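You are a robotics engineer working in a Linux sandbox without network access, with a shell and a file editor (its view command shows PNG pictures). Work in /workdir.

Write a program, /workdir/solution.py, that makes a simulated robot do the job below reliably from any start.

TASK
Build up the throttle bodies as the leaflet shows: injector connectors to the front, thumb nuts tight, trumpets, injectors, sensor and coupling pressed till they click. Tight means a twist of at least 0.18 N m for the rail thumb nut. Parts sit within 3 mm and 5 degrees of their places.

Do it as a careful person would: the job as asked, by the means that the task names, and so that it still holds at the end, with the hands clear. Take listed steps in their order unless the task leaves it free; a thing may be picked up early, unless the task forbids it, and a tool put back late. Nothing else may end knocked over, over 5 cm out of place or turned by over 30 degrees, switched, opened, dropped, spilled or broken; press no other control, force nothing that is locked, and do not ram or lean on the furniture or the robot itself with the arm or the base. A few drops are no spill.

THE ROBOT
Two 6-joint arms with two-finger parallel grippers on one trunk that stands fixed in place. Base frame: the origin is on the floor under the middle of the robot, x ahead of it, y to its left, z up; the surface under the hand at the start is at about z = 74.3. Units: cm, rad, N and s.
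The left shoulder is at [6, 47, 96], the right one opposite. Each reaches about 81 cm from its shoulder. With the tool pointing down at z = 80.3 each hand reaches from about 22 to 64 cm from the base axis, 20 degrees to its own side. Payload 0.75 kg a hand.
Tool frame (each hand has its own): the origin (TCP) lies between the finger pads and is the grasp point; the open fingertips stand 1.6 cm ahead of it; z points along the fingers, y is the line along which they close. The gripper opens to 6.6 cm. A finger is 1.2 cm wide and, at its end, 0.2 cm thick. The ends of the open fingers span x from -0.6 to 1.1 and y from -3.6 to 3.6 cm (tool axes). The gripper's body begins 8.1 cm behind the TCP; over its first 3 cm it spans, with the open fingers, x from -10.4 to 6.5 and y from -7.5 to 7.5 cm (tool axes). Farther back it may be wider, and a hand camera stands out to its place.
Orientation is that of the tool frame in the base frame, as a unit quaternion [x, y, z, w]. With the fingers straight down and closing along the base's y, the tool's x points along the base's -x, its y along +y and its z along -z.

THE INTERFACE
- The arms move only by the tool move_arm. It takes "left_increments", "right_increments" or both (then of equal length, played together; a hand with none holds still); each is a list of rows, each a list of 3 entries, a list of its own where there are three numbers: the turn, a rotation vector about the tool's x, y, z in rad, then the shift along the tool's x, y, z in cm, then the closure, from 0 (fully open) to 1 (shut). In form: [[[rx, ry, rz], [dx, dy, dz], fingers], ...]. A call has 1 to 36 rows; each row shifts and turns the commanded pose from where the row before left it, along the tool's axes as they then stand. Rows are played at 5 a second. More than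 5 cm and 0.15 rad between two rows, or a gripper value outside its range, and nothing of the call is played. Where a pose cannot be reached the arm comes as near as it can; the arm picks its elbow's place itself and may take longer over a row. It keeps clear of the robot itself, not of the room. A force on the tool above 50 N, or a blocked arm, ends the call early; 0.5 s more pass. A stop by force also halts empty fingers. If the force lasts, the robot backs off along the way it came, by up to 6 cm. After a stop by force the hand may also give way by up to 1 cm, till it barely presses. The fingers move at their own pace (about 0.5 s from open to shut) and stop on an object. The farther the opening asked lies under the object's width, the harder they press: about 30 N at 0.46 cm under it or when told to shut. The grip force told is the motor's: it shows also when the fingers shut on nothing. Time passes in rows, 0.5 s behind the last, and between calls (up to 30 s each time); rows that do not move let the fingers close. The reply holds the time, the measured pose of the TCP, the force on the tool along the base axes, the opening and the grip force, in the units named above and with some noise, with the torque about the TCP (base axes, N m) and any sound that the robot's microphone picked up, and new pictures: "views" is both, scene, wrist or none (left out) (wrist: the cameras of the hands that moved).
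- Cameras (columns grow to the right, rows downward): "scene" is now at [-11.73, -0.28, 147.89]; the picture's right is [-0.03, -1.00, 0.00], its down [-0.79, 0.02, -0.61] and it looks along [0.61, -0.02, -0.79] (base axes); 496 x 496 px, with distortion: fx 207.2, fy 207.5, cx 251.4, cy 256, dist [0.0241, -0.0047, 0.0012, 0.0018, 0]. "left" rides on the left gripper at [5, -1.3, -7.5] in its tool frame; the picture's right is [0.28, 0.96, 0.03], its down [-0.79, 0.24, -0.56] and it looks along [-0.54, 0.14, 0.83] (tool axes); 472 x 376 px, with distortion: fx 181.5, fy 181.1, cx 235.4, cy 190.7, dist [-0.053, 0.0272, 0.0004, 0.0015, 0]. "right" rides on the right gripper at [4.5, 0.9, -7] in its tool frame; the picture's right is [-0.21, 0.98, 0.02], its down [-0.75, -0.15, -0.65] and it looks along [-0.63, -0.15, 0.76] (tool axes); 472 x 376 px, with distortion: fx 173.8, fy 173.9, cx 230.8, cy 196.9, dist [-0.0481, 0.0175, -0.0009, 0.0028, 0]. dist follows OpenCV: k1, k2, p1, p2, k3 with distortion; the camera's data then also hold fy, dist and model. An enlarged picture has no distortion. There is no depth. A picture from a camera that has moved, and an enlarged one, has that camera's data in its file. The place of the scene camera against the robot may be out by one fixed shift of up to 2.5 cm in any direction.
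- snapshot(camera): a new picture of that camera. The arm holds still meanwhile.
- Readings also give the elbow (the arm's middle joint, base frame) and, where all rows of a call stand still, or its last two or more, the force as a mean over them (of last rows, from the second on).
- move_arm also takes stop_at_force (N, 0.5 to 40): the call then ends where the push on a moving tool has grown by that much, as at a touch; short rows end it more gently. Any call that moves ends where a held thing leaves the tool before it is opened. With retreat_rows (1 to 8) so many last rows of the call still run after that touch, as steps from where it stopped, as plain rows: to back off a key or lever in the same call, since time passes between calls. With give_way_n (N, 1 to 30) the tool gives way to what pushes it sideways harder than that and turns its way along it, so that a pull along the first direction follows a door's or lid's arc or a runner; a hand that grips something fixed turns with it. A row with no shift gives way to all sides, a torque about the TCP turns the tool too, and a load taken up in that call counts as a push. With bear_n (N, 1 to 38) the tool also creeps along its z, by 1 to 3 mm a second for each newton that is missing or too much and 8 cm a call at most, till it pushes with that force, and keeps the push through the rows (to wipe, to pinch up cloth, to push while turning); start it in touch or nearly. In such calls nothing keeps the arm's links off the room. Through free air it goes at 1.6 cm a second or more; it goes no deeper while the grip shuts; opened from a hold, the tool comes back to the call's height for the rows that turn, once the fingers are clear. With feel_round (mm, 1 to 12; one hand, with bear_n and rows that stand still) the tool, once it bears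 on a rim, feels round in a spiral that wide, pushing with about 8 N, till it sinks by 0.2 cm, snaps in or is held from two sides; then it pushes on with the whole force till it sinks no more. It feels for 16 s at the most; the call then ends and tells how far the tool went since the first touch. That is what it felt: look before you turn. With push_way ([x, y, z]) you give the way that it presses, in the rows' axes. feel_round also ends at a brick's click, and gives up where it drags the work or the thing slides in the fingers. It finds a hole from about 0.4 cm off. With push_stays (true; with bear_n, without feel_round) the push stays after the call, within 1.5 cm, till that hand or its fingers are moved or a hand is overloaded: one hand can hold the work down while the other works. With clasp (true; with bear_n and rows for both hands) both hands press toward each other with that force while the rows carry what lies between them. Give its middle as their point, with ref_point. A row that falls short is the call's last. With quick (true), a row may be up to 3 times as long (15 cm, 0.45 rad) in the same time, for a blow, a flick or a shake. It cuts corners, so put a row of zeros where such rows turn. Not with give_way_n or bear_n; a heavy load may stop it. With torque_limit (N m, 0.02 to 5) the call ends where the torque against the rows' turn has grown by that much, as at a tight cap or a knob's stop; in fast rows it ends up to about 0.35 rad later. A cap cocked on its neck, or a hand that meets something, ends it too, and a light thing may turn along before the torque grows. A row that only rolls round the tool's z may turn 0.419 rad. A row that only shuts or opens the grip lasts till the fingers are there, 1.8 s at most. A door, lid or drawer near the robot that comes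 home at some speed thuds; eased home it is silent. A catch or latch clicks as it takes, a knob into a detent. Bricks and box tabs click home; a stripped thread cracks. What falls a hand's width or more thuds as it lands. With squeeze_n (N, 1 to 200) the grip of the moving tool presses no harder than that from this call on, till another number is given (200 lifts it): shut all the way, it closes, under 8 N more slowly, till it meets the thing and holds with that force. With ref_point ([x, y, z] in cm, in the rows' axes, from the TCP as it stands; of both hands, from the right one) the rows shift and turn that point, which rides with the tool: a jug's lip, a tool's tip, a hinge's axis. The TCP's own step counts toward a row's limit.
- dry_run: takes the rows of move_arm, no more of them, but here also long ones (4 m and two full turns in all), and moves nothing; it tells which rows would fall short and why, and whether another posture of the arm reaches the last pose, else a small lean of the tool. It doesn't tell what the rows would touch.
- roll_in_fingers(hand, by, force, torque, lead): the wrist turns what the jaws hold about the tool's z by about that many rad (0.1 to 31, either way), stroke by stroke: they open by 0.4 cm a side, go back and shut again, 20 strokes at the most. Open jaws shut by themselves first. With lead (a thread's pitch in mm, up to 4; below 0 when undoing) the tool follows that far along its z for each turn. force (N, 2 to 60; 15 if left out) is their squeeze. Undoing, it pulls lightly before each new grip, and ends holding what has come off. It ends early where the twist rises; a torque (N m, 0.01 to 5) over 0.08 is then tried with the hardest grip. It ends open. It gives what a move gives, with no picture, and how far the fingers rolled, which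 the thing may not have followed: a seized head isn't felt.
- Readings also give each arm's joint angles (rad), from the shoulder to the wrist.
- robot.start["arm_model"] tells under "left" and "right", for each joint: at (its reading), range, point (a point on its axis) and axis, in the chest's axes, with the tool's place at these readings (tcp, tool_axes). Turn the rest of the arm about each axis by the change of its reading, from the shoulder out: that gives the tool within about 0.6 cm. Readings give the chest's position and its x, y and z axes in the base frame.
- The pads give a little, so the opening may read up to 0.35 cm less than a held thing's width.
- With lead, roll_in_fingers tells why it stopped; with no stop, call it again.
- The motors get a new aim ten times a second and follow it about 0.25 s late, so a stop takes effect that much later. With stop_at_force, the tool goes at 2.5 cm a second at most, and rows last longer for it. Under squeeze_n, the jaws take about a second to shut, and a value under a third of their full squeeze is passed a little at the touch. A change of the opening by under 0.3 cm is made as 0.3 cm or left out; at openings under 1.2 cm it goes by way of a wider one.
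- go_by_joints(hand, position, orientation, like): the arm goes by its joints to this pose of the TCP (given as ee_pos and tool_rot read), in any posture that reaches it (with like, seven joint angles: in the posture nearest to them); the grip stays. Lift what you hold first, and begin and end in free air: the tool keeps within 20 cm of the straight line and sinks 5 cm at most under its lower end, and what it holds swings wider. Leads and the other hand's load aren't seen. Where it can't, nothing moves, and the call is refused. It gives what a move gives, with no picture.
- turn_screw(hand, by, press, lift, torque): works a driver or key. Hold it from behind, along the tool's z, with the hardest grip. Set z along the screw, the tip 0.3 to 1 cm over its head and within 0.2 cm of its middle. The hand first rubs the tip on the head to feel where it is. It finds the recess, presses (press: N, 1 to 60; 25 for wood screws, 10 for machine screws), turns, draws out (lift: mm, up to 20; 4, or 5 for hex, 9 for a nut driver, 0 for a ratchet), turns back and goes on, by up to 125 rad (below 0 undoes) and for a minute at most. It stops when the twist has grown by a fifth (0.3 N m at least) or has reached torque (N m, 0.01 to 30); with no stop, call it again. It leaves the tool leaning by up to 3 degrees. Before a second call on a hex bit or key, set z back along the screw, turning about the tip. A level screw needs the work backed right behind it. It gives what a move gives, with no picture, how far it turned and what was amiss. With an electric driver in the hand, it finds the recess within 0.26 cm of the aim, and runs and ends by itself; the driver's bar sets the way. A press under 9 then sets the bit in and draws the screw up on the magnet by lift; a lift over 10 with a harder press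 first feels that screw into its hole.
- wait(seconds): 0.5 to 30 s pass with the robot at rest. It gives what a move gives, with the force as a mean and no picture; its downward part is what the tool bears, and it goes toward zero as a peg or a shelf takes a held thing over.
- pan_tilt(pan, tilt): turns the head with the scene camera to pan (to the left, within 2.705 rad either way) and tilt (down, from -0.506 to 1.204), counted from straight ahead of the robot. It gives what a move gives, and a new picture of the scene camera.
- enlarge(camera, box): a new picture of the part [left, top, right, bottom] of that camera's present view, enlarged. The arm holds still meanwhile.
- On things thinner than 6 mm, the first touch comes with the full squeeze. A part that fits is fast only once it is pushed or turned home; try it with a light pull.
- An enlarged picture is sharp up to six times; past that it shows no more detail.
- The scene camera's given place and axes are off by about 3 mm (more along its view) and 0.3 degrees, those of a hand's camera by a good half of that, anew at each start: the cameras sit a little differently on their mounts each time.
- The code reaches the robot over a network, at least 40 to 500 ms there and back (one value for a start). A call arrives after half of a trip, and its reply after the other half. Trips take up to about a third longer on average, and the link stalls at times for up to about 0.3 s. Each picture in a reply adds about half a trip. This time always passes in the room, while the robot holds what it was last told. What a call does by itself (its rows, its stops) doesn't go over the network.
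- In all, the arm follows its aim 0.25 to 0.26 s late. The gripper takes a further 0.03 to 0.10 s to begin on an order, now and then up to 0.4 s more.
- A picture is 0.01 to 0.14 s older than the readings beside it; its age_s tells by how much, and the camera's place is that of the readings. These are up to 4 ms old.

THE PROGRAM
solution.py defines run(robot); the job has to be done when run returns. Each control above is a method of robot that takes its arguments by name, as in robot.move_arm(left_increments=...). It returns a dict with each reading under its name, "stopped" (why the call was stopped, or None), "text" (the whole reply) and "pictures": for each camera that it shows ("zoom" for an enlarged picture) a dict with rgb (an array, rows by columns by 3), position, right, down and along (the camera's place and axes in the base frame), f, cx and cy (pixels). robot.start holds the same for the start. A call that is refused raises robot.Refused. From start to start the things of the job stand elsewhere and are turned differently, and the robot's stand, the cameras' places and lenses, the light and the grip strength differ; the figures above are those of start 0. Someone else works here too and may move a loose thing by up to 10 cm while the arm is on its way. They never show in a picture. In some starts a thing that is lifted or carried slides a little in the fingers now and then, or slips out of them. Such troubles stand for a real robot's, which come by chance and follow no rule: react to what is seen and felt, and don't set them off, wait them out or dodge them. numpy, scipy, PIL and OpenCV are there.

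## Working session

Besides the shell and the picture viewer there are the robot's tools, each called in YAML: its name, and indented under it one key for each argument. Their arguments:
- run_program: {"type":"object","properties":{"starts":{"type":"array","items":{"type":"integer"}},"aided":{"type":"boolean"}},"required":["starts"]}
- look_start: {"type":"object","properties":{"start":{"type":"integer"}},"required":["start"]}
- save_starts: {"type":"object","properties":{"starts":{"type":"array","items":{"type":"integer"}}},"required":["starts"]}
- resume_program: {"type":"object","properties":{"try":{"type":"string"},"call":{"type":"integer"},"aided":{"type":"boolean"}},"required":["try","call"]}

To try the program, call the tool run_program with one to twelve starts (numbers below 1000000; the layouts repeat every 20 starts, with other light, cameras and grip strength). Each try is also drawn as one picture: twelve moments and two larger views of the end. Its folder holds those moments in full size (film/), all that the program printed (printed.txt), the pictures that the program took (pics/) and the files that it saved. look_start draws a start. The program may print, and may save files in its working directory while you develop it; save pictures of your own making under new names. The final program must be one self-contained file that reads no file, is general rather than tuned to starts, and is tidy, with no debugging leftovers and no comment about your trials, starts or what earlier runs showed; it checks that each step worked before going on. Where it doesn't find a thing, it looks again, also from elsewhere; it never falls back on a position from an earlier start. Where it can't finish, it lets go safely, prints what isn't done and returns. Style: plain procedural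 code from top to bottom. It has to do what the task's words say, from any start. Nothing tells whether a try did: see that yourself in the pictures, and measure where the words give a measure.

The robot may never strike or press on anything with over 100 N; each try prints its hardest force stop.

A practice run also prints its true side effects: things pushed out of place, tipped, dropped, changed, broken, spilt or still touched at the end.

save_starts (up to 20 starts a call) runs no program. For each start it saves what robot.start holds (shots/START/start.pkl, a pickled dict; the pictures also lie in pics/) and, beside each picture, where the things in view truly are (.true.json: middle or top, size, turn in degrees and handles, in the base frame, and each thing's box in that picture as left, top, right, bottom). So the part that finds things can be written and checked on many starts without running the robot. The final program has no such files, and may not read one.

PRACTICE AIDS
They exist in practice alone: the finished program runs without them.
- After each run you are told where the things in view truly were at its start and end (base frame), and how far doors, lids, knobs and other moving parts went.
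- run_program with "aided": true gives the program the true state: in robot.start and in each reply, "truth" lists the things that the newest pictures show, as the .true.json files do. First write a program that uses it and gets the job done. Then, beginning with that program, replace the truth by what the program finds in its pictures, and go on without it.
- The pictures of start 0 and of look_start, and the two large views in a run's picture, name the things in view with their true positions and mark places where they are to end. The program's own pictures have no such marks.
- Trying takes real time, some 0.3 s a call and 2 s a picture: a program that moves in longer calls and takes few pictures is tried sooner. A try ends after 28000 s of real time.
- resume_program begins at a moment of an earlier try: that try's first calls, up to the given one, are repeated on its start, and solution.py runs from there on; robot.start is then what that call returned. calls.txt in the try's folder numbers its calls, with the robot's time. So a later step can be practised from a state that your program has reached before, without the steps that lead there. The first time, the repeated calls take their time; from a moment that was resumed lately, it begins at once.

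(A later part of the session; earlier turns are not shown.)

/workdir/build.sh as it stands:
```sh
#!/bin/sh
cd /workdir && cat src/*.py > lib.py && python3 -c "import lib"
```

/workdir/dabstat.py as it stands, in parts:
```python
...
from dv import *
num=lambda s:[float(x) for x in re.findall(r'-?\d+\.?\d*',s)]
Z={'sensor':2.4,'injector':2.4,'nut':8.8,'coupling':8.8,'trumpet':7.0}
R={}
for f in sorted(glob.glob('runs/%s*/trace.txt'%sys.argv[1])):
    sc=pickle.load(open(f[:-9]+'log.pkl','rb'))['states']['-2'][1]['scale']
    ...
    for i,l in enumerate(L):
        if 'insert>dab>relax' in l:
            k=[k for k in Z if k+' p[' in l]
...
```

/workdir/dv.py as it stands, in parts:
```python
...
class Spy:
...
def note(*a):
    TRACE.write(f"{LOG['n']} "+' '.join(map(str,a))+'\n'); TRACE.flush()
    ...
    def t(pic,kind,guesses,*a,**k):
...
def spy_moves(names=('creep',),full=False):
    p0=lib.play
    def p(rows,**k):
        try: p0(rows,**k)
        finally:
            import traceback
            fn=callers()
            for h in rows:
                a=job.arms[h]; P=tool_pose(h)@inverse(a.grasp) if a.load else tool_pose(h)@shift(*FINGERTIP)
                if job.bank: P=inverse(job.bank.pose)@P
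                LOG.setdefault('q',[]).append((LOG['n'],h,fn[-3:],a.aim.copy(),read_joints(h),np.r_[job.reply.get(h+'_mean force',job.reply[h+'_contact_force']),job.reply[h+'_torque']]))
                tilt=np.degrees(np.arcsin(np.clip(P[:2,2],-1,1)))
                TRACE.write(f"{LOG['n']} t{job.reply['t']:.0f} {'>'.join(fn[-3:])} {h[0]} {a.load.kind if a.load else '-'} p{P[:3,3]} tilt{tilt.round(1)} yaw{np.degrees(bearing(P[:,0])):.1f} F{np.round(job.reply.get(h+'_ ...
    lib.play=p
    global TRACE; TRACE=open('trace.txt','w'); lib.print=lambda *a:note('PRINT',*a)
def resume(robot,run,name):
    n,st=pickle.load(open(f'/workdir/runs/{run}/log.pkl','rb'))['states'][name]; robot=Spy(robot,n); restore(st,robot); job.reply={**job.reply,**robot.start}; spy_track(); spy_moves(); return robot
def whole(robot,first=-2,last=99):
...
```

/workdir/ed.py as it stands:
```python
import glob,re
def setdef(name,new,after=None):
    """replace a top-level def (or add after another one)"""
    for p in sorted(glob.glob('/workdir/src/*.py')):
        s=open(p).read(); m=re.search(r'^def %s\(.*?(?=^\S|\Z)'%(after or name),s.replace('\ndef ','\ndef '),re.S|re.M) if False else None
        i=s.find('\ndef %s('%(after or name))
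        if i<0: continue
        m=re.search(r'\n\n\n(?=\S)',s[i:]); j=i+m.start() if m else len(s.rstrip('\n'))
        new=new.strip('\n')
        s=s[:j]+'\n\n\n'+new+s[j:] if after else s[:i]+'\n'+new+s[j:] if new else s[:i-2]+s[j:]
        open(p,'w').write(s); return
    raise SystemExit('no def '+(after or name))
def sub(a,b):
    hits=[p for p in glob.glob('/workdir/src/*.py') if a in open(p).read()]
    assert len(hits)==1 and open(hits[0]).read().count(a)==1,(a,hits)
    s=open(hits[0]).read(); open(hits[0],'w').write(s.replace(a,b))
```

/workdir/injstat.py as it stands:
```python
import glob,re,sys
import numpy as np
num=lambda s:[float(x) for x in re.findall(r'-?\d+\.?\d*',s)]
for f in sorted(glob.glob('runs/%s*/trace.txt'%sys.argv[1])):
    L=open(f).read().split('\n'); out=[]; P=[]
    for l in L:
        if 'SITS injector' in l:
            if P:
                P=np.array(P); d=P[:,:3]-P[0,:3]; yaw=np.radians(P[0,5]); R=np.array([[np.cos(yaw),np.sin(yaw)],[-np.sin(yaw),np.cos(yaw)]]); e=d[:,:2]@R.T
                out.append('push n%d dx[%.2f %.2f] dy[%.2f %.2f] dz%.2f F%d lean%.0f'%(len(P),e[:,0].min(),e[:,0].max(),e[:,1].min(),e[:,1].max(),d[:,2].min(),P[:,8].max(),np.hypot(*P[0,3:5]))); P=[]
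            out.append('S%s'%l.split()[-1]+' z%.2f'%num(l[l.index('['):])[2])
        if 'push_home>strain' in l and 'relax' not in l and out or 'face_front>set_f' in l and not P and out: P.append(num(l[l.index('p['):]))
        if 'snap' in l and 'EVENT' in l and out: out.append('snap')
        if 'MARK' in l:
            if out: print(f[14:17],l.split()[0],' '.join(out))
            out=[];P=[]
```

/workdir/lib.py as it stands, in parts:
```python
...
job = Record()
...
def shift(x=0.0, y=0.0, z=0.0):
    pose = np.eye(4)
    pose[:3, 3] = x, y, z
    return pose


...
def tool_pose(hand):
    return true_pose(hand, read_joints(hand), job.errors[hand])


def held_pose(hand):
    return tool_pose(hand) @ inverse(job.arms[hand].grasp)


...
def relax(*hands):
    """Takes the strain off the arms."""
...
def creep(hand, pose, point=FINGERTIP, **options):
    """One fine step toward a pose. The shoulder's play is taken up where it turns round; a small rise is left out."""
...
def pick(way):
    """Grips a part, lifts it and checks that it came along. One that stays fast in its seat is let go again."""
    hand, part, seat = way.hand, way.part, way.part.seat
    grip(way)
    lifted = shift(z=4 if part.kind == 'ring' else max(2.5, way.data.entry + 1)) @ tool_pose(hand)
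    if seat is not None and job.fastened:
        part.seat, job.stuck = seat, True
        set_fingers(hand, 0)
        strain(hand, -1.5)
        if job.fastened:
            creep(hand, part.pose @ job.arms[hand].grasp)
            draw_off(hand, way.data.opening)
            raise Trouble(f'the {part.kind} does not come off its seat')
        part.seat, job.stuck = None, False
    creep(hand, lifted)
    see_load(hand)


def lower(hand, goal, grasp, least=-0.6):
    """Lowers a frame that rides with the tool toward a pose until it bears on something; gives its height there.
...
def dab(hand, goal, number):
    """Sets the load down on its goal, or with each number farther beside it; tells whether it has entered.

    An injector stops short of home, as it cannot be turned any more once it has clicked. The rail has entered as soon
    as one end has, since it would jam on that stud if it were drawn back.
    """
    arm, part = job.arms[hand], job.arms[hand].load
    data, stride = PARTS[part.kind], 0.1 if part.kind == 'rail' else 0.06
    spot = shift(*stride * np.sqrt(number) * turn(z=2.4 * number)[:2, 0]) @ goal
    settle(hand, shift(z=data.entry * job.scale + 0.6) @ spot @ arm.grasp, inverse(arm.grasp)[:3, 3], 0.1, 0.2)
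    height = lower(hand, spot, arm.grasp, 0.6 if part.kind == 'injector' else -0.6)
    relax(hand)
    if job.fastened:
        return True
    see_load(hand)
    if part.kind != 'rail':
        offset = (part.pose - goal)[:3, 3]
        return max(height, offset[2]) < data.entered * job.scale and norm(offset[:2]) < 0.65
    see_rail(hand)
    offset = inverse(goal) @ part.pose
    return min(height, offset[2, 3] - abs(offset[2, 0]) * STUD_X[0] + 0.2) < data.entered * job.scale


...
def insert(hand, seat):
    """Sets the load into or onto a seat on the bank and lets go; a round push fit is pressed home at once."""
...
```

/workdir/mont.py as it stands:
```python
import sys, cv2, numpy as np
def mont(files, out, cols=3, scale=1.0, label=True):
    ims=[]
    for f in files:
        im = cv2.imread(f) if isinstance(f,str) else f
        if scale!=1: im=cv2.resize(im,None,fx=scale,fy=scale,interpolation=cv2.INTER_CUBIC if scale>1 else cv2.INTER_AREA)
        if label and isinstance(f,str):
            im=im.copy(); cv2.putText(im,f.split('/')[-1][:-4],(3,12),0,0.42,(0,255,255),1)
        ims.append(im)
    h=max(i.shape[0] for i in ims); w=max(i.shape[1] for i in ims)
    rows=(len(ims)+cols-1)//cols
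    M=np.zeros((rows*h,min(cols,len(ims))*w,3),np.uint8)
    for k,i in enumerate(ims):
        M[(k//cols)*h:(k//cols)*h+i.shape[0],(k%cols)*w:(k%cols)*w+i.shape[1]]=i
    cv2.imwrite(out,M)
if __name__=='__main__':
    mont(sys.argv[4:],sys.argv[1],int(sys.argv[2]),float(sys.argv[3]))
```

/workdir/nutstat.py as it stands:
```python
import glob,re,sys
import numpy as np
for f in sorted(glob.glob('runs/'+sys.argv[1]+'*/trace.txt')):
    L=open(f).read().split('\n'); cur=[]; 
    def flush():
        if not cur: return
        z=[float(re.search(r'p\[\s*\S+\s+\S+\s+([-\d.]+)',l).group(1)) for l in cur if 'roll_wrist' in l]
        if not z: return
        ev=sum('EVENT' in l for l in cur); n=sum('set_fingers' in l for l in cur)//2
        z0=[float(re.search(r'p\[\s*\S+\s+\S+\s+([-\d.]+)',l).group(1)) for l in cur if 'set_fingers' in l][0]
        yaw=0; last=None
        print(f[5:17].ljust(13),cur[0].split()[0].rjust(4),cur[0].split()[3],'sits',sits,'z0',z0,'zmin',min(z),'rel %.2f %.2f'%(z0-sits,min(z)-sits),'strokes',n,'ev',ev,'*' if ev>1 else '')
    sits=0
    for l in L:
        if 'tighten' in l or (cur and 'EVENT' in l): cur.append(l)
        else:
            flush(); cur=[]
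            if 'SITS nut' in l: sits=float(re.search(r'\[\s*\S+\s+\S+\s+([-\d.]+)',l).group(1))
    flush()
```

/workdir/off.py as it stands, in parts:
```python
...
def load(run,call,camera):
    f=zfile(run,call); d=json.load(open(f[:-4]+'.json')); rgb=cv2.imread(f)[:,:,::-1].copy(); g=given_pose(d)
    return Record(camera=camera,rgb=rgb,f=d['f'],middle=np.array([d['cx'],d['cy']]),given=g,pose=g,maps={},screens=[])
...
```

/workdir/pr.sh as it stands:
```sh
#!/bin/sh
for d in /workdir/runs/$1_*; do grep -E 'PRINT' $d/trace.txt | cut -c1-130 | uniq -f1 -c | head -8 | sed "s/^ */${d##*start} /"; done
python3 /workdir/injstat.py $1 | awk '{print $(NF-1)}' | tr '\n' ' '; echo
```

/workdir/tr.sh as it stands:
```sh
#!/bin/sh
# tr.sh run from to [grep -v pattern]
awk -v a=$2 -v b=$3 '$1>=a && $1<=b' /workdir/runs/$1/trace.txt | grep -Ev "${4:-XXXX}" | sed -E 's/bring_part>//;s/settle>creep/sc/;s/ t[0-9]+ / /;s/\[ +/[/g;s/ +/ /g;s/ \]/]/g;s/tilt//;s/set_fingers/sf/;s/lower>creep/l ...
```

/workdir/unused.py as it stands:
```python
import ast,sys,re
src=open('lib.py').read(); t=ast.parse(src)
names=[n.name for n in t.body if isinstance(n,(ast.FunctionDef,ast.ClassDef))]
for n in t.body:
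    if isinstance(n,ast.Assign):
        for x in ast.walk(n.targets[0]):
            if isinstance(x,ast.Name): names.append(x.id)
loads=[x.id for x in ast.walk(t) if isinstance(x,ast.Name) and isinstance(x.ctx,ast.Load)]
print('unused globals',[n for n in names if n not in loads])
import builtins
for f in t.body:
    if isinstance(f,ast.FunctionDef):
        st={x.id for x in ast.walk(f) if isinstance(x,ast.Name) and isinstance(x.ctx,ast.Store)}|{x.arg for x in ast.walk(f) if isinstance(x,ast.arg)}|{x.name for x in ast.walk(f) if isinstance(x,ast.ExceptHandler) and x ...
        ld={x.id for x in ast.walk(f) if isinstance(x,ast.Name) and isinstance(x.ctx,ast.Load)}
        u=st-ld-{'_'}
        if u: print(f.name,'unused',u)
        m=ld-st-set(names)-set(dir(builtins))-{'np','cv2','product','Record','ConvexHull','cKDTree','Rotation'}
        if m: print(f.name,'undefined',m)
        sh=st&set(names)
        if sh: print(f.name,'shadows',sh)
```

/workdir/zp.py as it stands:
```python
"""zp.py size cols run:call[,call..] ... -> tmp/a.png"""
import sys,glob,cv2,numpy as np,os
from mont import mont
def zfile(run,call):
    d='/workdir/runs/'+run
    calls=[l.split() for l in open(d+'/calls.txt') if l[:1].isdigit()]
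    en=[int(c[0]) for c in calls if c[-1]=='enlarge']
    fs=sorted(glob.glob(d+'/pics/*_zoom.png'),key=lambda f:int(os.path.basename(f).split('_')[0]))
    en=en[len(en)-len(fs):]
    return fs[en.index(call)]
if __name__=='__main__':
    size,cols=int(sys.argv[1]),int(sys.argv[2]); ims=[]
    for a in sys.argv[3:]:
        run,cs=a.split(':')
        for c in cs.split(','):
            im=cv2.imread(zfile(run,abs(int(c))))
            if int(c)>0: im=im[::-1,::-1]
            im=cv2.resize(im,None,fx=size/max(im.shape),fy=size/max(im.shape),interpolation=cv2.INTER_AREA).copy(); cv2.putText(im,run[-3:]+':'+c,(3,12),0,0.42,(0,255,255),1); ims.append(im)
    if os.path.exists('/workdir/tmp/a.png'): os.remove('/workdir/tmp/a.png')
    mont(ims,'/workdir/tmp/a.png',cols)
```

```bash
cd /workdir && cat > relstat.py <<'E'
import glob,re,sys,pickle
sys.path.insert(0,'/workdir')
from dv import *
num=lambda s:[float(x) for x in re.findall(r'-?\d+\.?\d*',s)]
for f in sorted(sum([glob.glob('runs/%s*/trace.txt'%a) for a in sys.argv[1:]],[])):
    sc=pickle.load(open(f[:-9]+'log.pkl','rb'))['states']['-2'][1]['scale']
    L=[l for l in open(f).read().split('\n') if 'EVENT' not in l]
    for i,l in enumerate(L):
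        if 'insert>dab>relax' in l and 'injector p[' in l and ('insert>set_f' in L[i+2] or 'draw_off' in L[i+2]):
            b=num(l[l.index('p['):]); c=num(L[i+1][L[i+1].index('['):])
            j=next(k for k in range(i,len(L)) if 'draw_off>set_f' in L[k]); t=num(L[j][L[j].index('p['):])
            d=num(L[i+2][L[i+2].index('p['):])
            k=next((k for k in range(j,min(j+12,len(L))) if 'SITS' in L[k]),None)
            if k is None: continue
            s=num(L[k][L[k].index('['):])
            snap=[L[m].split()[2].split('>')[-1] for m in range(i-1,k) if 'snap' in L[m]]
            print(f[5:8],f[14:17],l.split()[0],'h%.2f'%(b[2]+c[2]-2.4*sc),'gap',b[9],'lean%.0f'%np.hypot(t[3],t[4]),'mv%.2f'%np.hypot(d[0]-b[0],d[1]-b[1]),'swing%.1f'%np.hypot(c[3],c[4]),'spin %.1f'%((s[-1]-d[5]+180)%360-180),snap or '')
E
python3 relstat.py 080 | cut -c1-100; grep -l . runs/07[5-9]*/trace.txt >/dev/null; python3 relstat.py 063 069 078 079 2>/dev/null | grep "\[" | cut -c1-100;  python3 relstat.py 063 069 078 079 2>/dev/null | wc -l
```

```text
080 408 318 h0.28 gap 0.7 lean10 mv0.22 swing2.4 spin -13.2 
080 408 382 h0.63 gap 0.7 lean2 mv0.13 swing0.4 spin -3.7 
080 409 354 h0.54 gap 0.72 lean25 mv0.10 swing0.2 spin -0.1 
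080 409 415 h0.41 gap 1.34 lean34 mv0.15 swing2.3 spin 4.9 
080 409 445 h0.37 gap 0.72 lean4 mv0.27 swing3.3 spin 4.8 
080 410 349 h0.56 gap 0.71 lean9 mv0.08 swing1.5 spin 3.0 
080 410 429 h0.47 gap 0.71 lean16 mv0.14 swing2.3 spin -0.1 
080 411 388 h0.55 gap 0.7 lean8 mv0.10 swing1.4 spin 6.4 
080 411 479 h0.33 gap 0.7 lean20 mv0.16 swing2.1 spin -7.7 
080 412 373 h0.55 gap 0.7 lean18 mv0.14 swing0.5 spin 6.2 
080 412 449 h0.51 gap 1.37 lean25 mv0.06 swing1.4 spin -2.2 
080 413 339 h0.43 gap 1.32 lean27 mv0.28 swing3.6 spin -1.3 
080 413 369 h0.52 gap 0.7 lean1 mv0.08 swing0.1 spin 0.8 
080 413 453 h0.57 gap 0.67 lean24 mv0.09 swing0.5 spin -3.0 
080 413 485 h0.43 gap 0.7 lean2 mv0.11 swing1.5 spin -0.8 
080 414 334 h0.19 gap 0.75 lean36 mv0.40 swing5.2 spin 6.9 
080 414 367 h0.59 gap 0.77 lean1 mv0.05 swing0.9 spin 0.5 
080 414 424 h0.10 gap 0.75 lean29 mv0.04 swing0.7 spin -1.4 
080 414 455 h0.56 gap 0.74 lean0 mv0.31 swing1.1 spin -0.9 
080 415 296 h0.45 gap 0.7 lean9 mv0.05 swing0.7 spin -1.7 
080 415 356 h0.71 gap 0.7 lean1 mv0.07 swing0.1 spin -1.9 
080 416 331 h0.32 gap 0.72 lean16 mv0.29 swing3.4 spin 3.2 
080 416 394 h0.23 gap 0.72 lean16 mv0.01 swing0.3 spin 0.9 
080 417 306 h0.32 gap 0.72 lean10 mv0.31 swing3.7 spin -12.7 
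080 417 359 h0.58 gap 0.72 lean1 mv0.09 swing0.2 spin 1.7 
080 418 281 h0.16 gap 0.75 lean7 mv0.28 swing4.1 spin -10.9 
080 418 350 h0.19 gap 0.75 lean2 mv0.12 swing2.2 spin 0.2 
080 419 342 h0.42 gap 0.76 lean0 mv0.05 swing2.9 spin -2.4 
080 419 426 h0.39 gap 0.73 lean1 mv0.13 swing1.1 spin -4.4 
069 360 382 h3.44 gap 0.74 lean12 mv0.30 swing2.2 spin -113.5 ['creep']
115
```

```bash
cd /workdir && cat > tmp/e.py <<'E'
import sys; sys.path.insert(0,'/workdir')
from ed import *
sub('''    An injector stops short of home, as it cannot be turned any more once it has clicked. The rail has entered as soon
    as one end has, since it would jam on that stud if it were drawn back.
''','''    An injector is kept short of home, as it cannot be turned any more once it has clicked. The rail has entered as soon
    as one end has, since it would jam on that stud if it were drawn back.
''')
sub('''    height = lower(hand, spot, arm.grasp, 0.6 if part.kind == 'injector' else -0.6)
    relax(hand)
''','''    height = lower(hand, spot, arm.grasp, 0.6 if part.kind == 'injector' else -0.6)
    if part.kind == 'injector' and height < 0.28 and not job.fastened:
        creep(hand, shift(z=0.55 - height) @ tool_pose(hand))
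        height = (held_pose(hand) - goal)[2, 3]
    relax(hand)
''')
E
python3 tmp/e.py && ./build.sh && awk 'length>120' lib.py; python3 unused.py; cat wrap.py; cmp wrap.py solution.py
```

```text
unused globals ['run']
import sys; sys.path.insert(0,'/workdir')
from dv import *
def run(robot): whole(robot)
```

run_program:
  starts: [420,421,422,423,424,425,426,427,428,429,430,431]

```text
start 420: the program ran to its end; ended at 2081 s after 1132 calls; force stops 0; side effects: none; picture: runs/081_start420/film.png
truly, at the start (base frame, cm): trumpet seal ring middle [40.7, 5.3, 74.6]; trumpet seal ring middle [24.9, -37.9, 74.6]; trumpet seal ring middle [32.3, -4.1, 74.6]; fuel rail middle [56.9, 43.4, 75.9], turned 64.0 degrees; short intake trumpet middle [62.2, -26.8, 76.3], turned -129.0 degrees; green injector middle [63.2, 29.1, 77.5], turned -96.0 degrees; long intake trumpet middle [63.3, -36.7, 77.3], turned 50.0 degrees; green injector middle [62.7, 24.4, 77.5], turned -96.0 degrees; short intake trumpet middle [51.6, -32.9, 76.3], turned 64.0 degrees; green injector middle [62.2, 19.7, 77.5], turned -96.0 degrees; air pressure sensor middle [64.2, 33.8, 76.9], turned -96.0 degrees; fuel coupling middle [42.2, 16.5, 76.0], turned 89.0 degrees; rail thumb nut middle [54.9, 24.4, 75.0], turned 119.0 degrees; rail thumb nut middle [45.1, 25.2, 75.0], turned 102.0 degrees; throttle body bank middle [53.4, -1.1, 79.4], turned -125.0 degrees
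truly, at the end (base frame, cm): trumpet seal ring middle [34.0, 2.1, 80.8]; trumpet seal ring middle [33.6, -12.8, 80.8]; trumpet seal ring middle [33.8, -5.6, 80.8]; fuel rail middle [28.1, -5.4, 82.6], turned -91.0 degrees; short intake trumpet middle [33.5, -13.0, 83.2], turned -106.0 degrees; green injector middle [27.4, -12.9, 79.3], turned -89.0 degrees; long intake trumpet middle [33.7, -5.4, 84.3], turned 89.0 degrees; green injector middle [27.6, -5.3, 79.3], turned -89.0 degrees; short intake trumpet middle [33.8, 2.1, 83.2], turned 120.0 degrees; green injector middle [27.7, 2.2, 79.3], turned -91.0 degrees; air pressure sensor middle [34.7, 7.6, 78.7], turned -125.0 degrees; fuel coupling middle [28.1, -5.4, 84.7], turned 76.0 degrees; rail thumb nut middle [28.3, 6.2, 83.7], turned -52.0 degrees; rail thumb nut middle [27.9, -16.8, 83.7], turned -85.0 degrees
done 1132 real 2637 cpu 126

start 421: the program ran to its end; ended at 2211 s after 1095 calls; force stops 0; side effects: none; picture: runs/081_start421/film.png
truly, at the start (base frame, cm): trumpet seal ring middle [72.9, -27.1, 73.7]; trumpet seal ring middle [30.0, 1.5, 73.7]; trumpet seal ring middle [37.7, -31.8, 73.7]; fuel rail middle [56.4, 37.5, 74.9], turned -105.0 degrees; short intake trumpet middle [54.0, -12.8, 75.3], turned 34.0 degrees; green injector middle [63.8, 38.9, 76.5], turned -95.0 degrees; long intake trumpet middle [51.2, -42.9, 76.3], turned 177.0 degrees; green injector middle [63.3, 34.3, 76.5], turned -95.0 degrees; short intake trumpet middle [54.4, -24.6, 75.3], turned 98.0 degrees; green injector middle [62.9, 29.7, 76.5], turned -95.0 degrees; air pressure sensor middle [64.7, 43.5, 75.9], turned -95.0 degrees; fuel coupling middle [40.5, 19.6,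 75.0], turned 81.0 degrees; rail thumb nut middle [46.9, 26.4, 74.1], turned 93.0 degrees; rail thumb nut middle [49.1, 39.8, 74.1], turned 84.0 degrees; throttle body bank middle [54.5, 8.1, 78.3], turned -90.0 degrees; throttle body leaflet middle [74.4, -0.6, 86.9], turned -94.0 degrees
truly, at the end (base frame, cm): trumpet seal ring middle [33.4, -12.3, 79.6]; trumpet seal ring middle [32.9, 2.3, 79.6]; trumpet seal ring middle [33.1, -4.7, 79.6]; fuel rail middle [27.8, -5.0, 81.4], turned 91.0 degrees; short intake trumpet middle [33.2, -12.2, 82.0], turned 62.0 degrees; green injector middle [27.1, 2.4, 78.3], turned -89.0 degrees; long intake trumpet middle [33.1, -4.9, 83.1], turned -121.0 degrees; green injector middle [27.2, -5.0, 78.3], turned -88.0 degrees; short intake trumpet middle [33.0, 2.4, 82.0], turned 129.0 degrees; green injector middle [27.3, -12.3, 78.3], turned -89.0 degrees; air pressure sensor middle [33.7, 7.8, 77.7], turned -124.0 degrees; fuel coupling middle [27.8, -5.0, 83.5], turned 38.0 degrees; rail thumb nut middle [27.8, -16.1, 82.5], turned 10.0 degrees; rail thumb nut middle [27.6, 6.2, 82.5], turned -80.0 degrees
done 1095 real 2609 cpu 129

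start 422: the program ran to its end; ended at 1763 s after 974 calls; force stops 0; side effects: none; picture: runs/081_start422/film.png
truly, at the start (base frame, cm): trumpet seal ring middle [50.6, -39.7, 75.2]; trumpet seal ring middle [37.6, -14.5, 75.2]; trumpet seal ring middle [31.5, -35.1, 75.2]; fuel rail middle [54.5, 43.5, 76.4], turned -10.0 degrees; short intake trumpet middle [60.5, -14.4, 76.8], turned -10.0 degrees; green injector middle [58.9, 30.5, 78.1], turned -95.0 degrees; long intake trumpet middle [44.5, -47.0, 77.9], turned 97.0 degrees; green injector middle [58.4, 25.8, 78.1], turned -95.0 degrees; short intake trumpet middle [49.5, -25.2, 76.8], turned 92.0 degrees; green injector middle [58.0, 21.2, 78.1], turned -95.0 degrees; air pressure sensor middle [59.8, 35.1, 77.5], turned -95.0 degrees; fuel coupling middle [32.7, 16.3, 75.8], turned -39.0 degrees; rail thumb nut middle [32.6, 20.9, 75.6], turned 93.0 degrees; rail thumb nut middle [35.2, 38.0, 75.6], turned -89.0 degrees; throttle body bank middle [48.7, -0.3, 79.9], turned -89.0 degrees
truly, at the end (base frame, cm): trumpet seal ring middle [32.7, -4.3, 81.2]; trumpet seal ring middle [32.7, 2.8, 81.2]; trumpet seal ring middle [32.7, -11.7, 81.2]; fuel rail middle [27.1, -4.5, 83.0], turned -91.0 degrees; short intake trumpet middle [32.6, -11.8, 83.6], turned 19.0 degrees; green injector middle [26.7, 3.0, 79.8], turned -92.0 degrees; long intake trumpet middle [32.6, -4.4, 84.7], turned 160.0 degrees; green injector middle [26.7, -4.4, 79.8], turned -91.0 degrees; short intake trumpet middle [32.7, 3.0, 83.6], turned 121.0 degrees; green injector middle [26.6, -11.8, 79.8], turned -89.0 degrees; air pressure sensor middle [33.5, 8.4, 79.3], turned -125.0 degrees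; fuel coupling middle [27.1, -4.5, 85.1], turned 79.0 degrees; rail thumb nut middle [27.1, -15.7, 84.2], turned 39.0 degrees; rail thumb nut middle [27.3, 6.9, 84.2], turned 121.0 degrees
done 974 real 2221 cpu 131

start 423: the program ran to its end; ended at 1892 s after 1097 calls; force stops 0; side effects: none; picture: runs/081_start423/film.png
truly, at the start (base frame, cm): trumpet seal ring middle [31.4, 5.0, 73.8]; trumpet seal ring middle [29.3, -7.5, 73.8]; trumpet seal ring middle [66.0, -35.2, 73.8]; fuel rail middle [54.7, 35.8, 75.0], turned -111.0 degrees; short intake trumpet middle [52.4, -21.5, 75.4], turned -158.0 degrees; green injector middle [61.6, 36.0, 76.6], turned -96.0 degrees; long intake trumpet middle [48.9, -46.3, 76.4], turned 171.0 degrees; green injector middle [61.1, 31.4, 76.6], turned -96.0 degrees; short intake trumpet middle [49.9, -29.5, 75.4], turned 118.0 degrees; green injector middle [60.6, 26.9, 76.6], turned -96.0 degrees; air pressure sensor middle [62.7, 40.5, 76.0], turned -96.0 degrees; fuel coupling middle [31.2, 19.0, 75.1], turned 30.0 degrees; rail thumb nut middle [45.0, 31.5, 74.2], turned 94.0 degrees; rail thumb nut middle [38.5, 34.0, 74.2], turned 69.0 degrees; throttle body bank middle [50.8, 3.6, 78.4], turned -85.0 degrees
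truly, at the end (base frame, cm): trumpet seal ring middle [33.6, 3.1, 79.7]; trumpet seal ring middle [33.3, -4.2, 79.7]; trumpet seal ring middle [33.2, -11.5, 79.7]; fuel rail middle [28.0, -4.1, 81.5], turned 88.0 degrees; short intake trumpet middle [33.7, 3.0, 82.1], turned -131.0 degrees; green injector middle [27.8, 3.2, 78.3], turned -92.0 degrees; long intake trumpet middle [33.4, -4.3, 83.1], turned -133.0 degrees; green injector middle [27.5, -4.0, 78.3], turned -93.0 degrees; short intake trumpet middle [33.1, -11.5, 82.1], turned 176.0 degrees; green injector middle [27.2, -11.3, 78.3], turned -91.0 degrees; air pressure sensor middle [34.7, 8.3, 77.8], turned -128.0 degrees; fuel coupling middle [28.0, -4.1, 83.5], turned -2.0 degrees; rail thumb nut middle [27.6, -15.1, 82.6], turned -1.0 degrees; rail thumb nut middle [28.5, 7.0, 82.6], turned -50.0 degrees
done 1097 real 2325 cpu 123

start 424: the program ran to its end; ended at 1908 s after 1036 calls; force stops 0; side effects: none; picture: runs/081_start424/film.png
truly, at the start (base frame, cm): trumpet seal ring middle [34.6, -5.9, 74.5]; trumpet seal ring middle [63.0, -24.9, 74.5]; trumpet seal ring middle [52.6, -43.3, 74.5]; fuel rail middle [68.9, 21.7, 75.7], turned 76.0 degrees; short intake trumpet middle [52.1, -28.6, 76.1], turned 15.0 degrees; green injector middle [57.0, 27.7, 77.3], turned -89.0 degrees; long intake trumpet middle [67.1, -32.7, 77.1], turned 94.0 degrees; green injector middle [57.1, 23.1, 77.3], turned -89.0 degrees; short intake trumpet middle [54.3, -35.1, 76.1], turned 75.0 degrees; green injector middle [57.2, 18.5, 77.3], turned -89.0 degrees; air pressure sensor middle [57.4, 32.3, 76.8], turned -89.0 degrees; fuel coupling middle [35.7, 6.0, 75.8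], turned 136.0 degrees; rail thumb nut middle [35.0, 22.7, 74.9], turned 83.0 degrees; rail thumb nut middle [35.3, 28.3, 74.9], turned 99.0 degrees; throttle body bank middle [51.2, -6.0, 79.1], turned -44.0 degrees
truly, at the end (base frame, cm): trumpet seal ring middle [33.3, 2.7, 80.4]; trumpet seal ring middle [33.5, -12.1, 80.4]; trumpet seal ring middle [33.4, -4.5, 80.4]; fuel rail middle [28.0, -4.7, 82.2], turned 91.0 degrees; short intake trumpet middle [33.5, -11.9, 82.8], turned 74.0 degrees; long intake trumpet middle [33.4, -4.7, 83.8], turned 123.0 degrees; short intake trumpet middle [33.3, 2.6, 82.8], turned 165.0 degrees; green injector middle [27.7, -12.1, 79.1], turned -85.0 degrees; air pressure sensor middle [34.0, 7.9, 78.5], turned -148.0 degrees; fuel coupling middle [28.0, -4.7, 84.2], turned 54.0 degrees; rail thumb nut middle [28.2, -15.8, 83.3], turned 92.0 degrees; rail thumb nut middle [27.9, 6.3, 83.3], turned 21.0 degrees
done 1036 real 2309 cpu 174

start 425: the program ran to its end; ended at 1773 s after 1058 calls; force stops 0; side effects: none; picture: runs/081_start425/film.png
truly, at the start (base frame, cm): trumpet seal ring middle [61.6, -19.0, 75.1]; trumpet seal ring middle [64.2, -34.8, 75.1]; trumpet seal ring middle [26.7, -36.1, 75.1]; fuel rail middle [29.6, 32.7, 76.3], turned -99.0 degrees; short intake trumpet middle [51.2, -48.5, 76.6], turned 68.0 degrees; green injector middle [56.0, 28.0, 77.9], turned -90.0 degrees; long intake trumpet middle [53.7, -29.4, 77.7], turned 101.0 degrees; green injector middle [56.0, 23.5, 77.9], turned -90.0 degrees; short intake trumpet middle [56.7, -38.5, 76.6], turned 77.0 degrees; green injector middle [56.0, 18.9, 77.9], turned -90.0 degrees; air pressure sensor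 middle [56.5, 32.6, 77.3], turned -90.0 degrees; fuel coupling middle [34.1, 12.2, 76.4], turned 98.0 degrees; rail thumb nut middle [48.7, 27.9, 75.4], turned 77.0 degrees; rail thumb nut middle [38.3, 24.8, 75.4], turned 91.0 degrees; throttle body bank middle [48.7, -5.1, 79.7], turned -126.0 degrees
truly, at the end (base frame, cm): trumpet seal ring middle [31.8, -12.2, 81.0]; trumpet seal ring middle [32.6, -4.8, 81.0]; trumpet seal ring middle [33.1, 2.4, 81.0]; fuel rail middle [27.2, -4.5, 82.7], turned -95.0 degrees; short intake trumpet middle [33.1, 2.4, 83.3], turned 124.0 degrees; green injector middle [26.7, -4.4, 79.6], turned -95.0 degrees; long intake trumpet middle [32.5, -4.9, 84.4], turned 157.0 degrees; green injector middle [27.2, 2.8, 79.6], turned -93.0 degrees; short intake trumpet middle [31.9, -12.1, 83.3], turned 133.0 degrees; green injector middle [26.1, -11.6, 79.6], turned -94.0 degrees; air pressure sensor middle [34.3, 7.7, 79.0], turned -35.0 degrees; fuel coupling middle [27.2, -4.5, 84.8], turned 66.0 degrees; rail thumb nut middle [26.3, -15.5, 83.8], turned -42.0 degrees; rail thumb nut middle [28.0, 6.6, 83.8], turned -174.0 degrees
done 1058 real 2130 cpu 116

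start 426: the program ran to its end; ended at 2043 s after 1211 calls; force stops 0; side effects: none; picture: runs/081_start426/film.png
truly, at the start (base frame, cm): trumpet seal ring middle [31.0, -11.4, 75.3]; trumpet seal ring middle [54.8, -44.9, 75.3]; trumpet seal ring middle [57.2, -34.7, 75.3]; fuel rail middle [52.5, 9.9, 76.5], turned -83.0 degrees; short intake trumpet middle [52.7, -65.7, 76.8], turned 135.0 degrees; green injector middle [58.9, 10.6, 78.0], turned -96.0 degrees; long intake trumpet middle [45.2, -44.8, 77.8], turned 78.0 degrees; green injector middle [58.4, 6.2, 78.0], turned -96.0 degrees; short intake trumpet middle [52.7, -56.3, 76.8], turned 89.0 degrees; air pressure sensor middle [59.9, 14.9, 77.5], turned -96.0 degrees; fuel coupling middle [32.2, -4.7, 75.8], turned -91.0 degrees; rail thumb nut middle [47.1, 9.4, 75.7], turned 78.0 degrees; rail thumb nut middle [43.7, 18.8, 75.7], turned 79.0 degrees; throttle body bank middle [48.2, -20.5, 79.8], turned -96.0 degrees
truly, at the end (base frame, cm): trumpet seal ring middle [33.3, -11.3, 81.0]; trumpet seal ring middle [33.3, -3.9, 81.0]; fuel rail middle [28.1, -4.2, 82.7], turned -90.0 degrees; short intake trumpet middle [33.3, -11.1, 83.3], turned -145.0 degrees; green injector middle [27.6, -11.2, 79.7], turned -88.0 degrees; long intake trumpet middle [33.3, -4.1, 84.3], turned 135.0 degrees; short intake trumpet middle [33.2, 2.9, 83.3], turned -179.0 degrees; air pressure sensor middle [33.9, 8.1, 79.2], turned -128.0 degrees; fuel coupling middle [28.1, -4.2, 84.7], turned -126.0 degrees; rail thumb nut middle [28.1, -14.9, 83.8], turned 50.0 degrees; rail thumb nut middle [28.0, 6.6, 83.8], turned 30.0 degrees
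done 1211 real 2521 cpu 180

start 427: the program ran to its end; ended at 2299 s after 1196 calls; force stops 0; side effects: none; picture: runs/081_start427/film.png
truly, at the start (base frame, cm): trumpet seal ring middle [35.6, -10.6, 74.4]; trumpet seal ring middle [63.6, -43.6, 74.4]; trumpet seal ring middle [27.8, -26.7, 74.4]; fuel rail middle [33.6, 14.2, 75.6], turned 86.0 degrees; short intake trumpet middle [41.1, -62.5, 76.0], turned -38.0 degrees; green injector middle [57.3, 18.4, 77.2], turned -91.0 degrees; long intake trumpet middle [50.8, -45.6, 77.0], turned 66.0 degrees; green injector middle [57.3, 13.8, 77.2], turned -91.0 degrees; short intake trumpet middle [59.0, -33.7, 76.0], turned 135.0 degrees; green injector middle [57.2, 9.3, 77.2], turned -91.0 degrees; air pressure sensor middle [57.9, 22.9, 76.7], turned -91.0 degrees; fuel coupling middle [50.8, 8.4, 75.7], turned 117.0 degrees; rail thumb nut middle [41.5, 11.6, 74.8], turned -161.0 degrees; rail thumb nut middle [47.5, 18.5, 74.8], turned 113.0 degrees; throttle body bank middle [50.0, -12.6, 79.0], turned -139.0 degrees
truly, at the end (base frame, cm): trumpet seal ring middle [33.0, -5.1, 80.3]; trumpet seal ring middle [32.8, -12.5, 80.3]; fuel rail middle [27.6, -5.2, 82.1], turned 88.0 degrees; short intake trumpet middle [33.2, 1.9, 82.6], turned 45.0 degrees; long intake trumpet middle [32.9, -5.3, 83.7], turned 125.0 degrees; green injector middle [26.9, -12.3, 78.9], turned -91.0 degrees; short intake trumpet middle [32.7, -12.5, 82.6], turned -166.0 degrees; air pressure sensor middle [34.1, 7.2, 78.4], turned -155.0 degrees; fuel coupling middle [27.6, -5.2, 84.1], turned 145.0 degrees; rail thumb nut middle [27.2, -16.1, 83.1], turned 45.0 degrees; rail thumb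 nut middle [28.0, 5.9, 83.1], turned -159.0 degrees
done 1196 real 2754 cpu 144

start 428: the program ran to its end; ended at 1942 s after 948 calls; force stops 0; side effects: none; picture: runs/081_start428/film.png
truly, at the start (base frame, cm): trumpet seal ring middle [38.9, -9.5, 74.8]; trumpet seal ring middle [33.7, -30.6, 74.8]; trumpet seal ring middle [61.7, -29.8, 74.8]; fuel rail middle [40.9, 38.7, 75.9], turned -22.0 degrees; short intake trumpet middle [50.1, -29.8, 76.3], turned -89.0 degrees; green injector middle [57.4, 26.9, 77.5], turned -89.0 degrees; long intake trumpet middle [41.1, -55.7, 77.3], turned 96.0 degrees; green injector middle [57.4, 22.4, 77.5], turned -89.0 degrees; short intake trumpet middle [50.8, -38.3, 76.3], turned -79.0 degrees; green injector middle [57.5, 17.9, 77.5], turned -89.0 degrees; air pressure sensor middle [57.8, 31.4, 76.9], turned -89.0 degrees; fuel coupling middle [44.0, 12.9, 76.0], turned 108.0 degrees; rail thumb nut middle [31.0, 11.4, 75.1], turned -174.0 degrees; rail thumb nut middle [42.3, 22.1, 75.1], turned 135.0 degrees; throttle body bank middle [50.8, -6.2, 79.3], turned -93.0 degrees
truly, at the end (base frame, cm): trumpet seal ring middle [33.6, 1.4, 80.5]; trumpet seal ring middle [33.4, -12.7, 80.5]; fuel rail middle [28.2, -5.6, 82.3], turned -92.0 degrees; short intake trumpet middle [33.7, 1.4, 82.8], turned -56.0 degrees; green injector middle [27.9, 1.5, 79.2], turned -91.0 degrees; long intake trumpet middle [33.5, -5.7, 83.9], turned 151.0 degrees; green injector middle [27.7, -5.5, 79.2], turned -92.0 degrees; short intake trumpet middle [33.3, -12.8, 82.8], turned -25.0 degrees; green injector middle [27.5, -12.6, 79.2], turned -91.0 degrees; air pressure sensor middle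 [34.5, 6.6, 78.6], turned 1.0 degrees; fuel coupling middle [28.2, -5.6, 84.3], turned 82.0 degrees; rail thumb nut middle [28.5, 5.2, 83.3], turned 91.0 degrees; rail thumb nut middle [27.9, -16.4, 83.3], turned 113.0 degrees
done 948 real 2453 cpu 122

start 429: the program ran to its end; ended at 1922 s after 1089 calls; force stops 0; side effects: none; picture: runs/081_start429/film.png
truly, at the start (base frame, cm): trumpet seal ring middle [34.9, -39.7, 74.8]; trumpet seal ring middle [71.0, -38.0, 74.8]; trumpet seal ring middle [44.9, -17.4, 74.8]; fuel rail middle [54.2, 25.3, 75.9], turned -93.0 degrees; short intake trumpet middle [58.0, -52.8, 76.3], turned 37.0 degrees; green injector middle [66.3, 25.3, 77.5], turned -94.0 degrees; long intake trumpet middle [62.3, -27.2, 77.3], turned 105.0 degrees; green injector middle [65.9, 20.9, 77.5], turned -94.0 degrees; short intake trumpet middle [58.8, -36.4, 76.3], turned 71.0 degrees; green injector middle [65.6, 16.4, 77.5], turned -94.0 degrees; air pressure sensor middle [67.1, 29.8, 77.0], turned -94.0 degrees; fuel coupling middle [39.5, 9.6, 76.0], turned 82.0 degrees; rail thumb nut middle [43.1, 24.6, 75.2], turned 135.0 degrees; rail thumb nut middle [49.3, 15.8, 75.2], turned -11.0 degrees; throttle body bank middle [57.1, -6.3, 79.3], turned -46.0 degrees
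truly, at the end (base frame, cm): trumpet seal ring middle [33.1, -3.7, 80.6]; trumpet seal ring middle [33.2, -10.6, 80.6]; trumpet seal ring middle [33.1, 3.7, 80.6]; fuel rail middle [27.9, -3.8, 82.3], turned -89.0 degrees; short intake trumpet middle [33.0, 3.5, 82.9], turned 105.0 degrees; green injector middle [27.6, -10.8, 79.2], turned -89.0 degrees; long intake trumpet middle [33.2, -3.6, 83.9], turned 134.0 degrees; green injector middle [27.4, -3.7, 79.2], turned -87.0 degrees; short intake trumpet middle [33.3, -10.7, 82.9], turned 121.0 degrees; green injector middle [27.3, 3.4, 79.2], turned -89.0 degrees; air pressure sensor middle [33.7, 8.7, 78.7], turned 142.0 degrees; fuel coupling middle [27.9, -3.8, 84.3], turned 39.0 degrees; rail thumb nut middle [27.7, 7.1, 83.4], turned 14.0 degrees; rail thumb nut middle [28.1, -14.5, 83.4], turned -115.0 degrees
done 1089 real 2377 cpu 141

start 430: the program ran to its end; ended at 2118 s after 1067 calls; force stops 0; side effects: none; picture: runs/081_start430/film.png
truly, at the start (base frame, cm): trumpet seal ring middle [37.3, -5.9, 74.3]; trumpet seal ring middle [32.3, -37.2, 74.3]; trumpet seal ring middle [66.9, -13.5, 74.3]; fuel rail middle [54.2, 27.6, 75.5], turned -113.0 degrees; short intake trumpet middle [49.1, -44.4, 75.9], turned -97.0 degrees; green injector middle [60.0, 28.8, 77.1], turned -95.0 degrees; long intake trumpet middle [61.5, -36.6, 76.9], turned 85.0 degrees; green injector middle [59.6, 24.3, 77.1], turned -95.0 degrees; short intake trumpet middle [50.0, -28.2, 75.9], turned 40.0 degrees; green injector middle [59.2, 19.7, 77.1], turned -95.0 degrees; air pressure sensor middle [60.9, 33.4, 76.6], turned -95.0 degrees; fuel coupling middle [36.7, 14.5,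 75.6], turned 47.0 degrees; rail thumb nut middle [46.8, 25.3, 74.7], turned 107.0 degrees; rail thumb nut middle [46.7, 35.9, 74.7], turned 106.0 degrees; throttle body bank middle [52.1, -2.5, 78.9], turned -82.0 degrees
truly, at the end (base frame, cm): trumpet seal ring middle [32.7, 3.2, 80.2]; trumpet seal ring middle [32.7, -4.0, 80.2]; trumpet seal ring middle [32.8, -11.2, 80.2]; fuel rail middle [27.4, -4.2, 82.0], turned 91.0 degrees; short intake trumpet middle [32.6, 3.1, 82.6], turned -36.0 degrees; green injector middle [26.8, -4.2, 78.9], turned -88.0 degrees; long intake trumpet middle [32.7, -4.1, 83.6], turned 145.0 degrees; green injector middle [26.9, -11.4, 78.9], turned -87.0 degrees; short intake trumpet middle [32.8, -11.3, 82.6], turned 84.0 degrees; green injector middle [26.7, 3.1, 78.9], turned -90.0 degrees; air pressure sensor middle [33.3, 8.5, 78.3], turned -117.0 degrees; fuel coupling middle [27.4, -4.3, 84.0], turned 79.0 degrees; rail thumb nut middle [27.2, 6.9, 83.1], turned 41.0 degrees; rail thumb nut middle [27.5, -15.2, 83.1], turned 26.0 degrees
done 1067 real 2549 cpu 165

start 431: the program ran to its end; ended at 1864 s after 1043 calls; force stops 0; side effects: none; picture: runs/081_start431/film.png
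truly, at the start (base frame, cm): trumpet seal ring middle [40.4, -21.1, 73.6]; trumpet seal ring middle [64.4, -48.3, 73.6]; trumpet seal ring middle [70.4, -25.7, 73.6]; fuel rail middle [38.4, 16.6, 74.8], turned -73.0 degrees; short intake trumpet middle [45.1, -54.6, 75.2], turned 51.0 degrees; green injector middle [58.9, 26.0, 76.4], turned -90.0 degrees; long intake trumpet middle [61.1, -28.9, 76.2], turned -48.0 degrees; green injector middle [58.8, 21.6, 76.4], turned -90.0 degrees; short intake trumpet middle [54.9, -42.9, 75.2], turned 100.0 degrees; green injector middle [58.8, 17.2, 76.4], turned -90.0 degrees; air pressure sensor middle [59.4, 30.5, 75.8], turned -90.0 degrees; fuel coupling middle [44.2, 15.3, 74.9], turned 95.0 degrees; rail thumb nut middle [53.9, 23.4, 74.0], turned 108.0 degrees; rail thumb nut middle [50.5, 29.2, 74.0], turned 52.0 degrees; throttle body bank middle [52.1, -6.3, 78.1], turned -91.0 degrees
truly, at the end (base frame, cm): trumpet seal ring middle [32.9, 2.7, 79.4]; trumpet seal ring middle [32.6, -4.4, 79.4]; trumpet seal ring middle [32.8, -11.2, 79.4]; fuel rail middle [27.6, -4.2, 81.1], turned -91.0 degrees; short intake trumpet middle [32.9, 2.7, 81.7], turned 140.0 degrees; green injector middle [26.9, -11.2, 78.0], turned -91.0 degrees; long intake trumpet middle [32.8, -4.3, 82.7], turned -21.0 degrees; green injector middle [27.1, -4.2, 78.0], turned -91.0 degrees; short intake trumpet middle [32.6, -11.3, 81.7], turned 158.0 degrees; green injector middle [27.2, 2.8, 78.0], turned -90.0 degrees; air pressure sensor middle [33.8, 7.9, 77.5], turned -151.0 degrees; fuel coupling middle [27.6, -4.2, 83.1], turned 67.0 degrees; rail thumb nut middle [27.8, 6.5, 82.1], turned 160.0 degrees; rail thumb nut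 middle [27.4, -14.9, 82.1], turned 133.0 degrees
done 1043 real 2344 cpu 145
```

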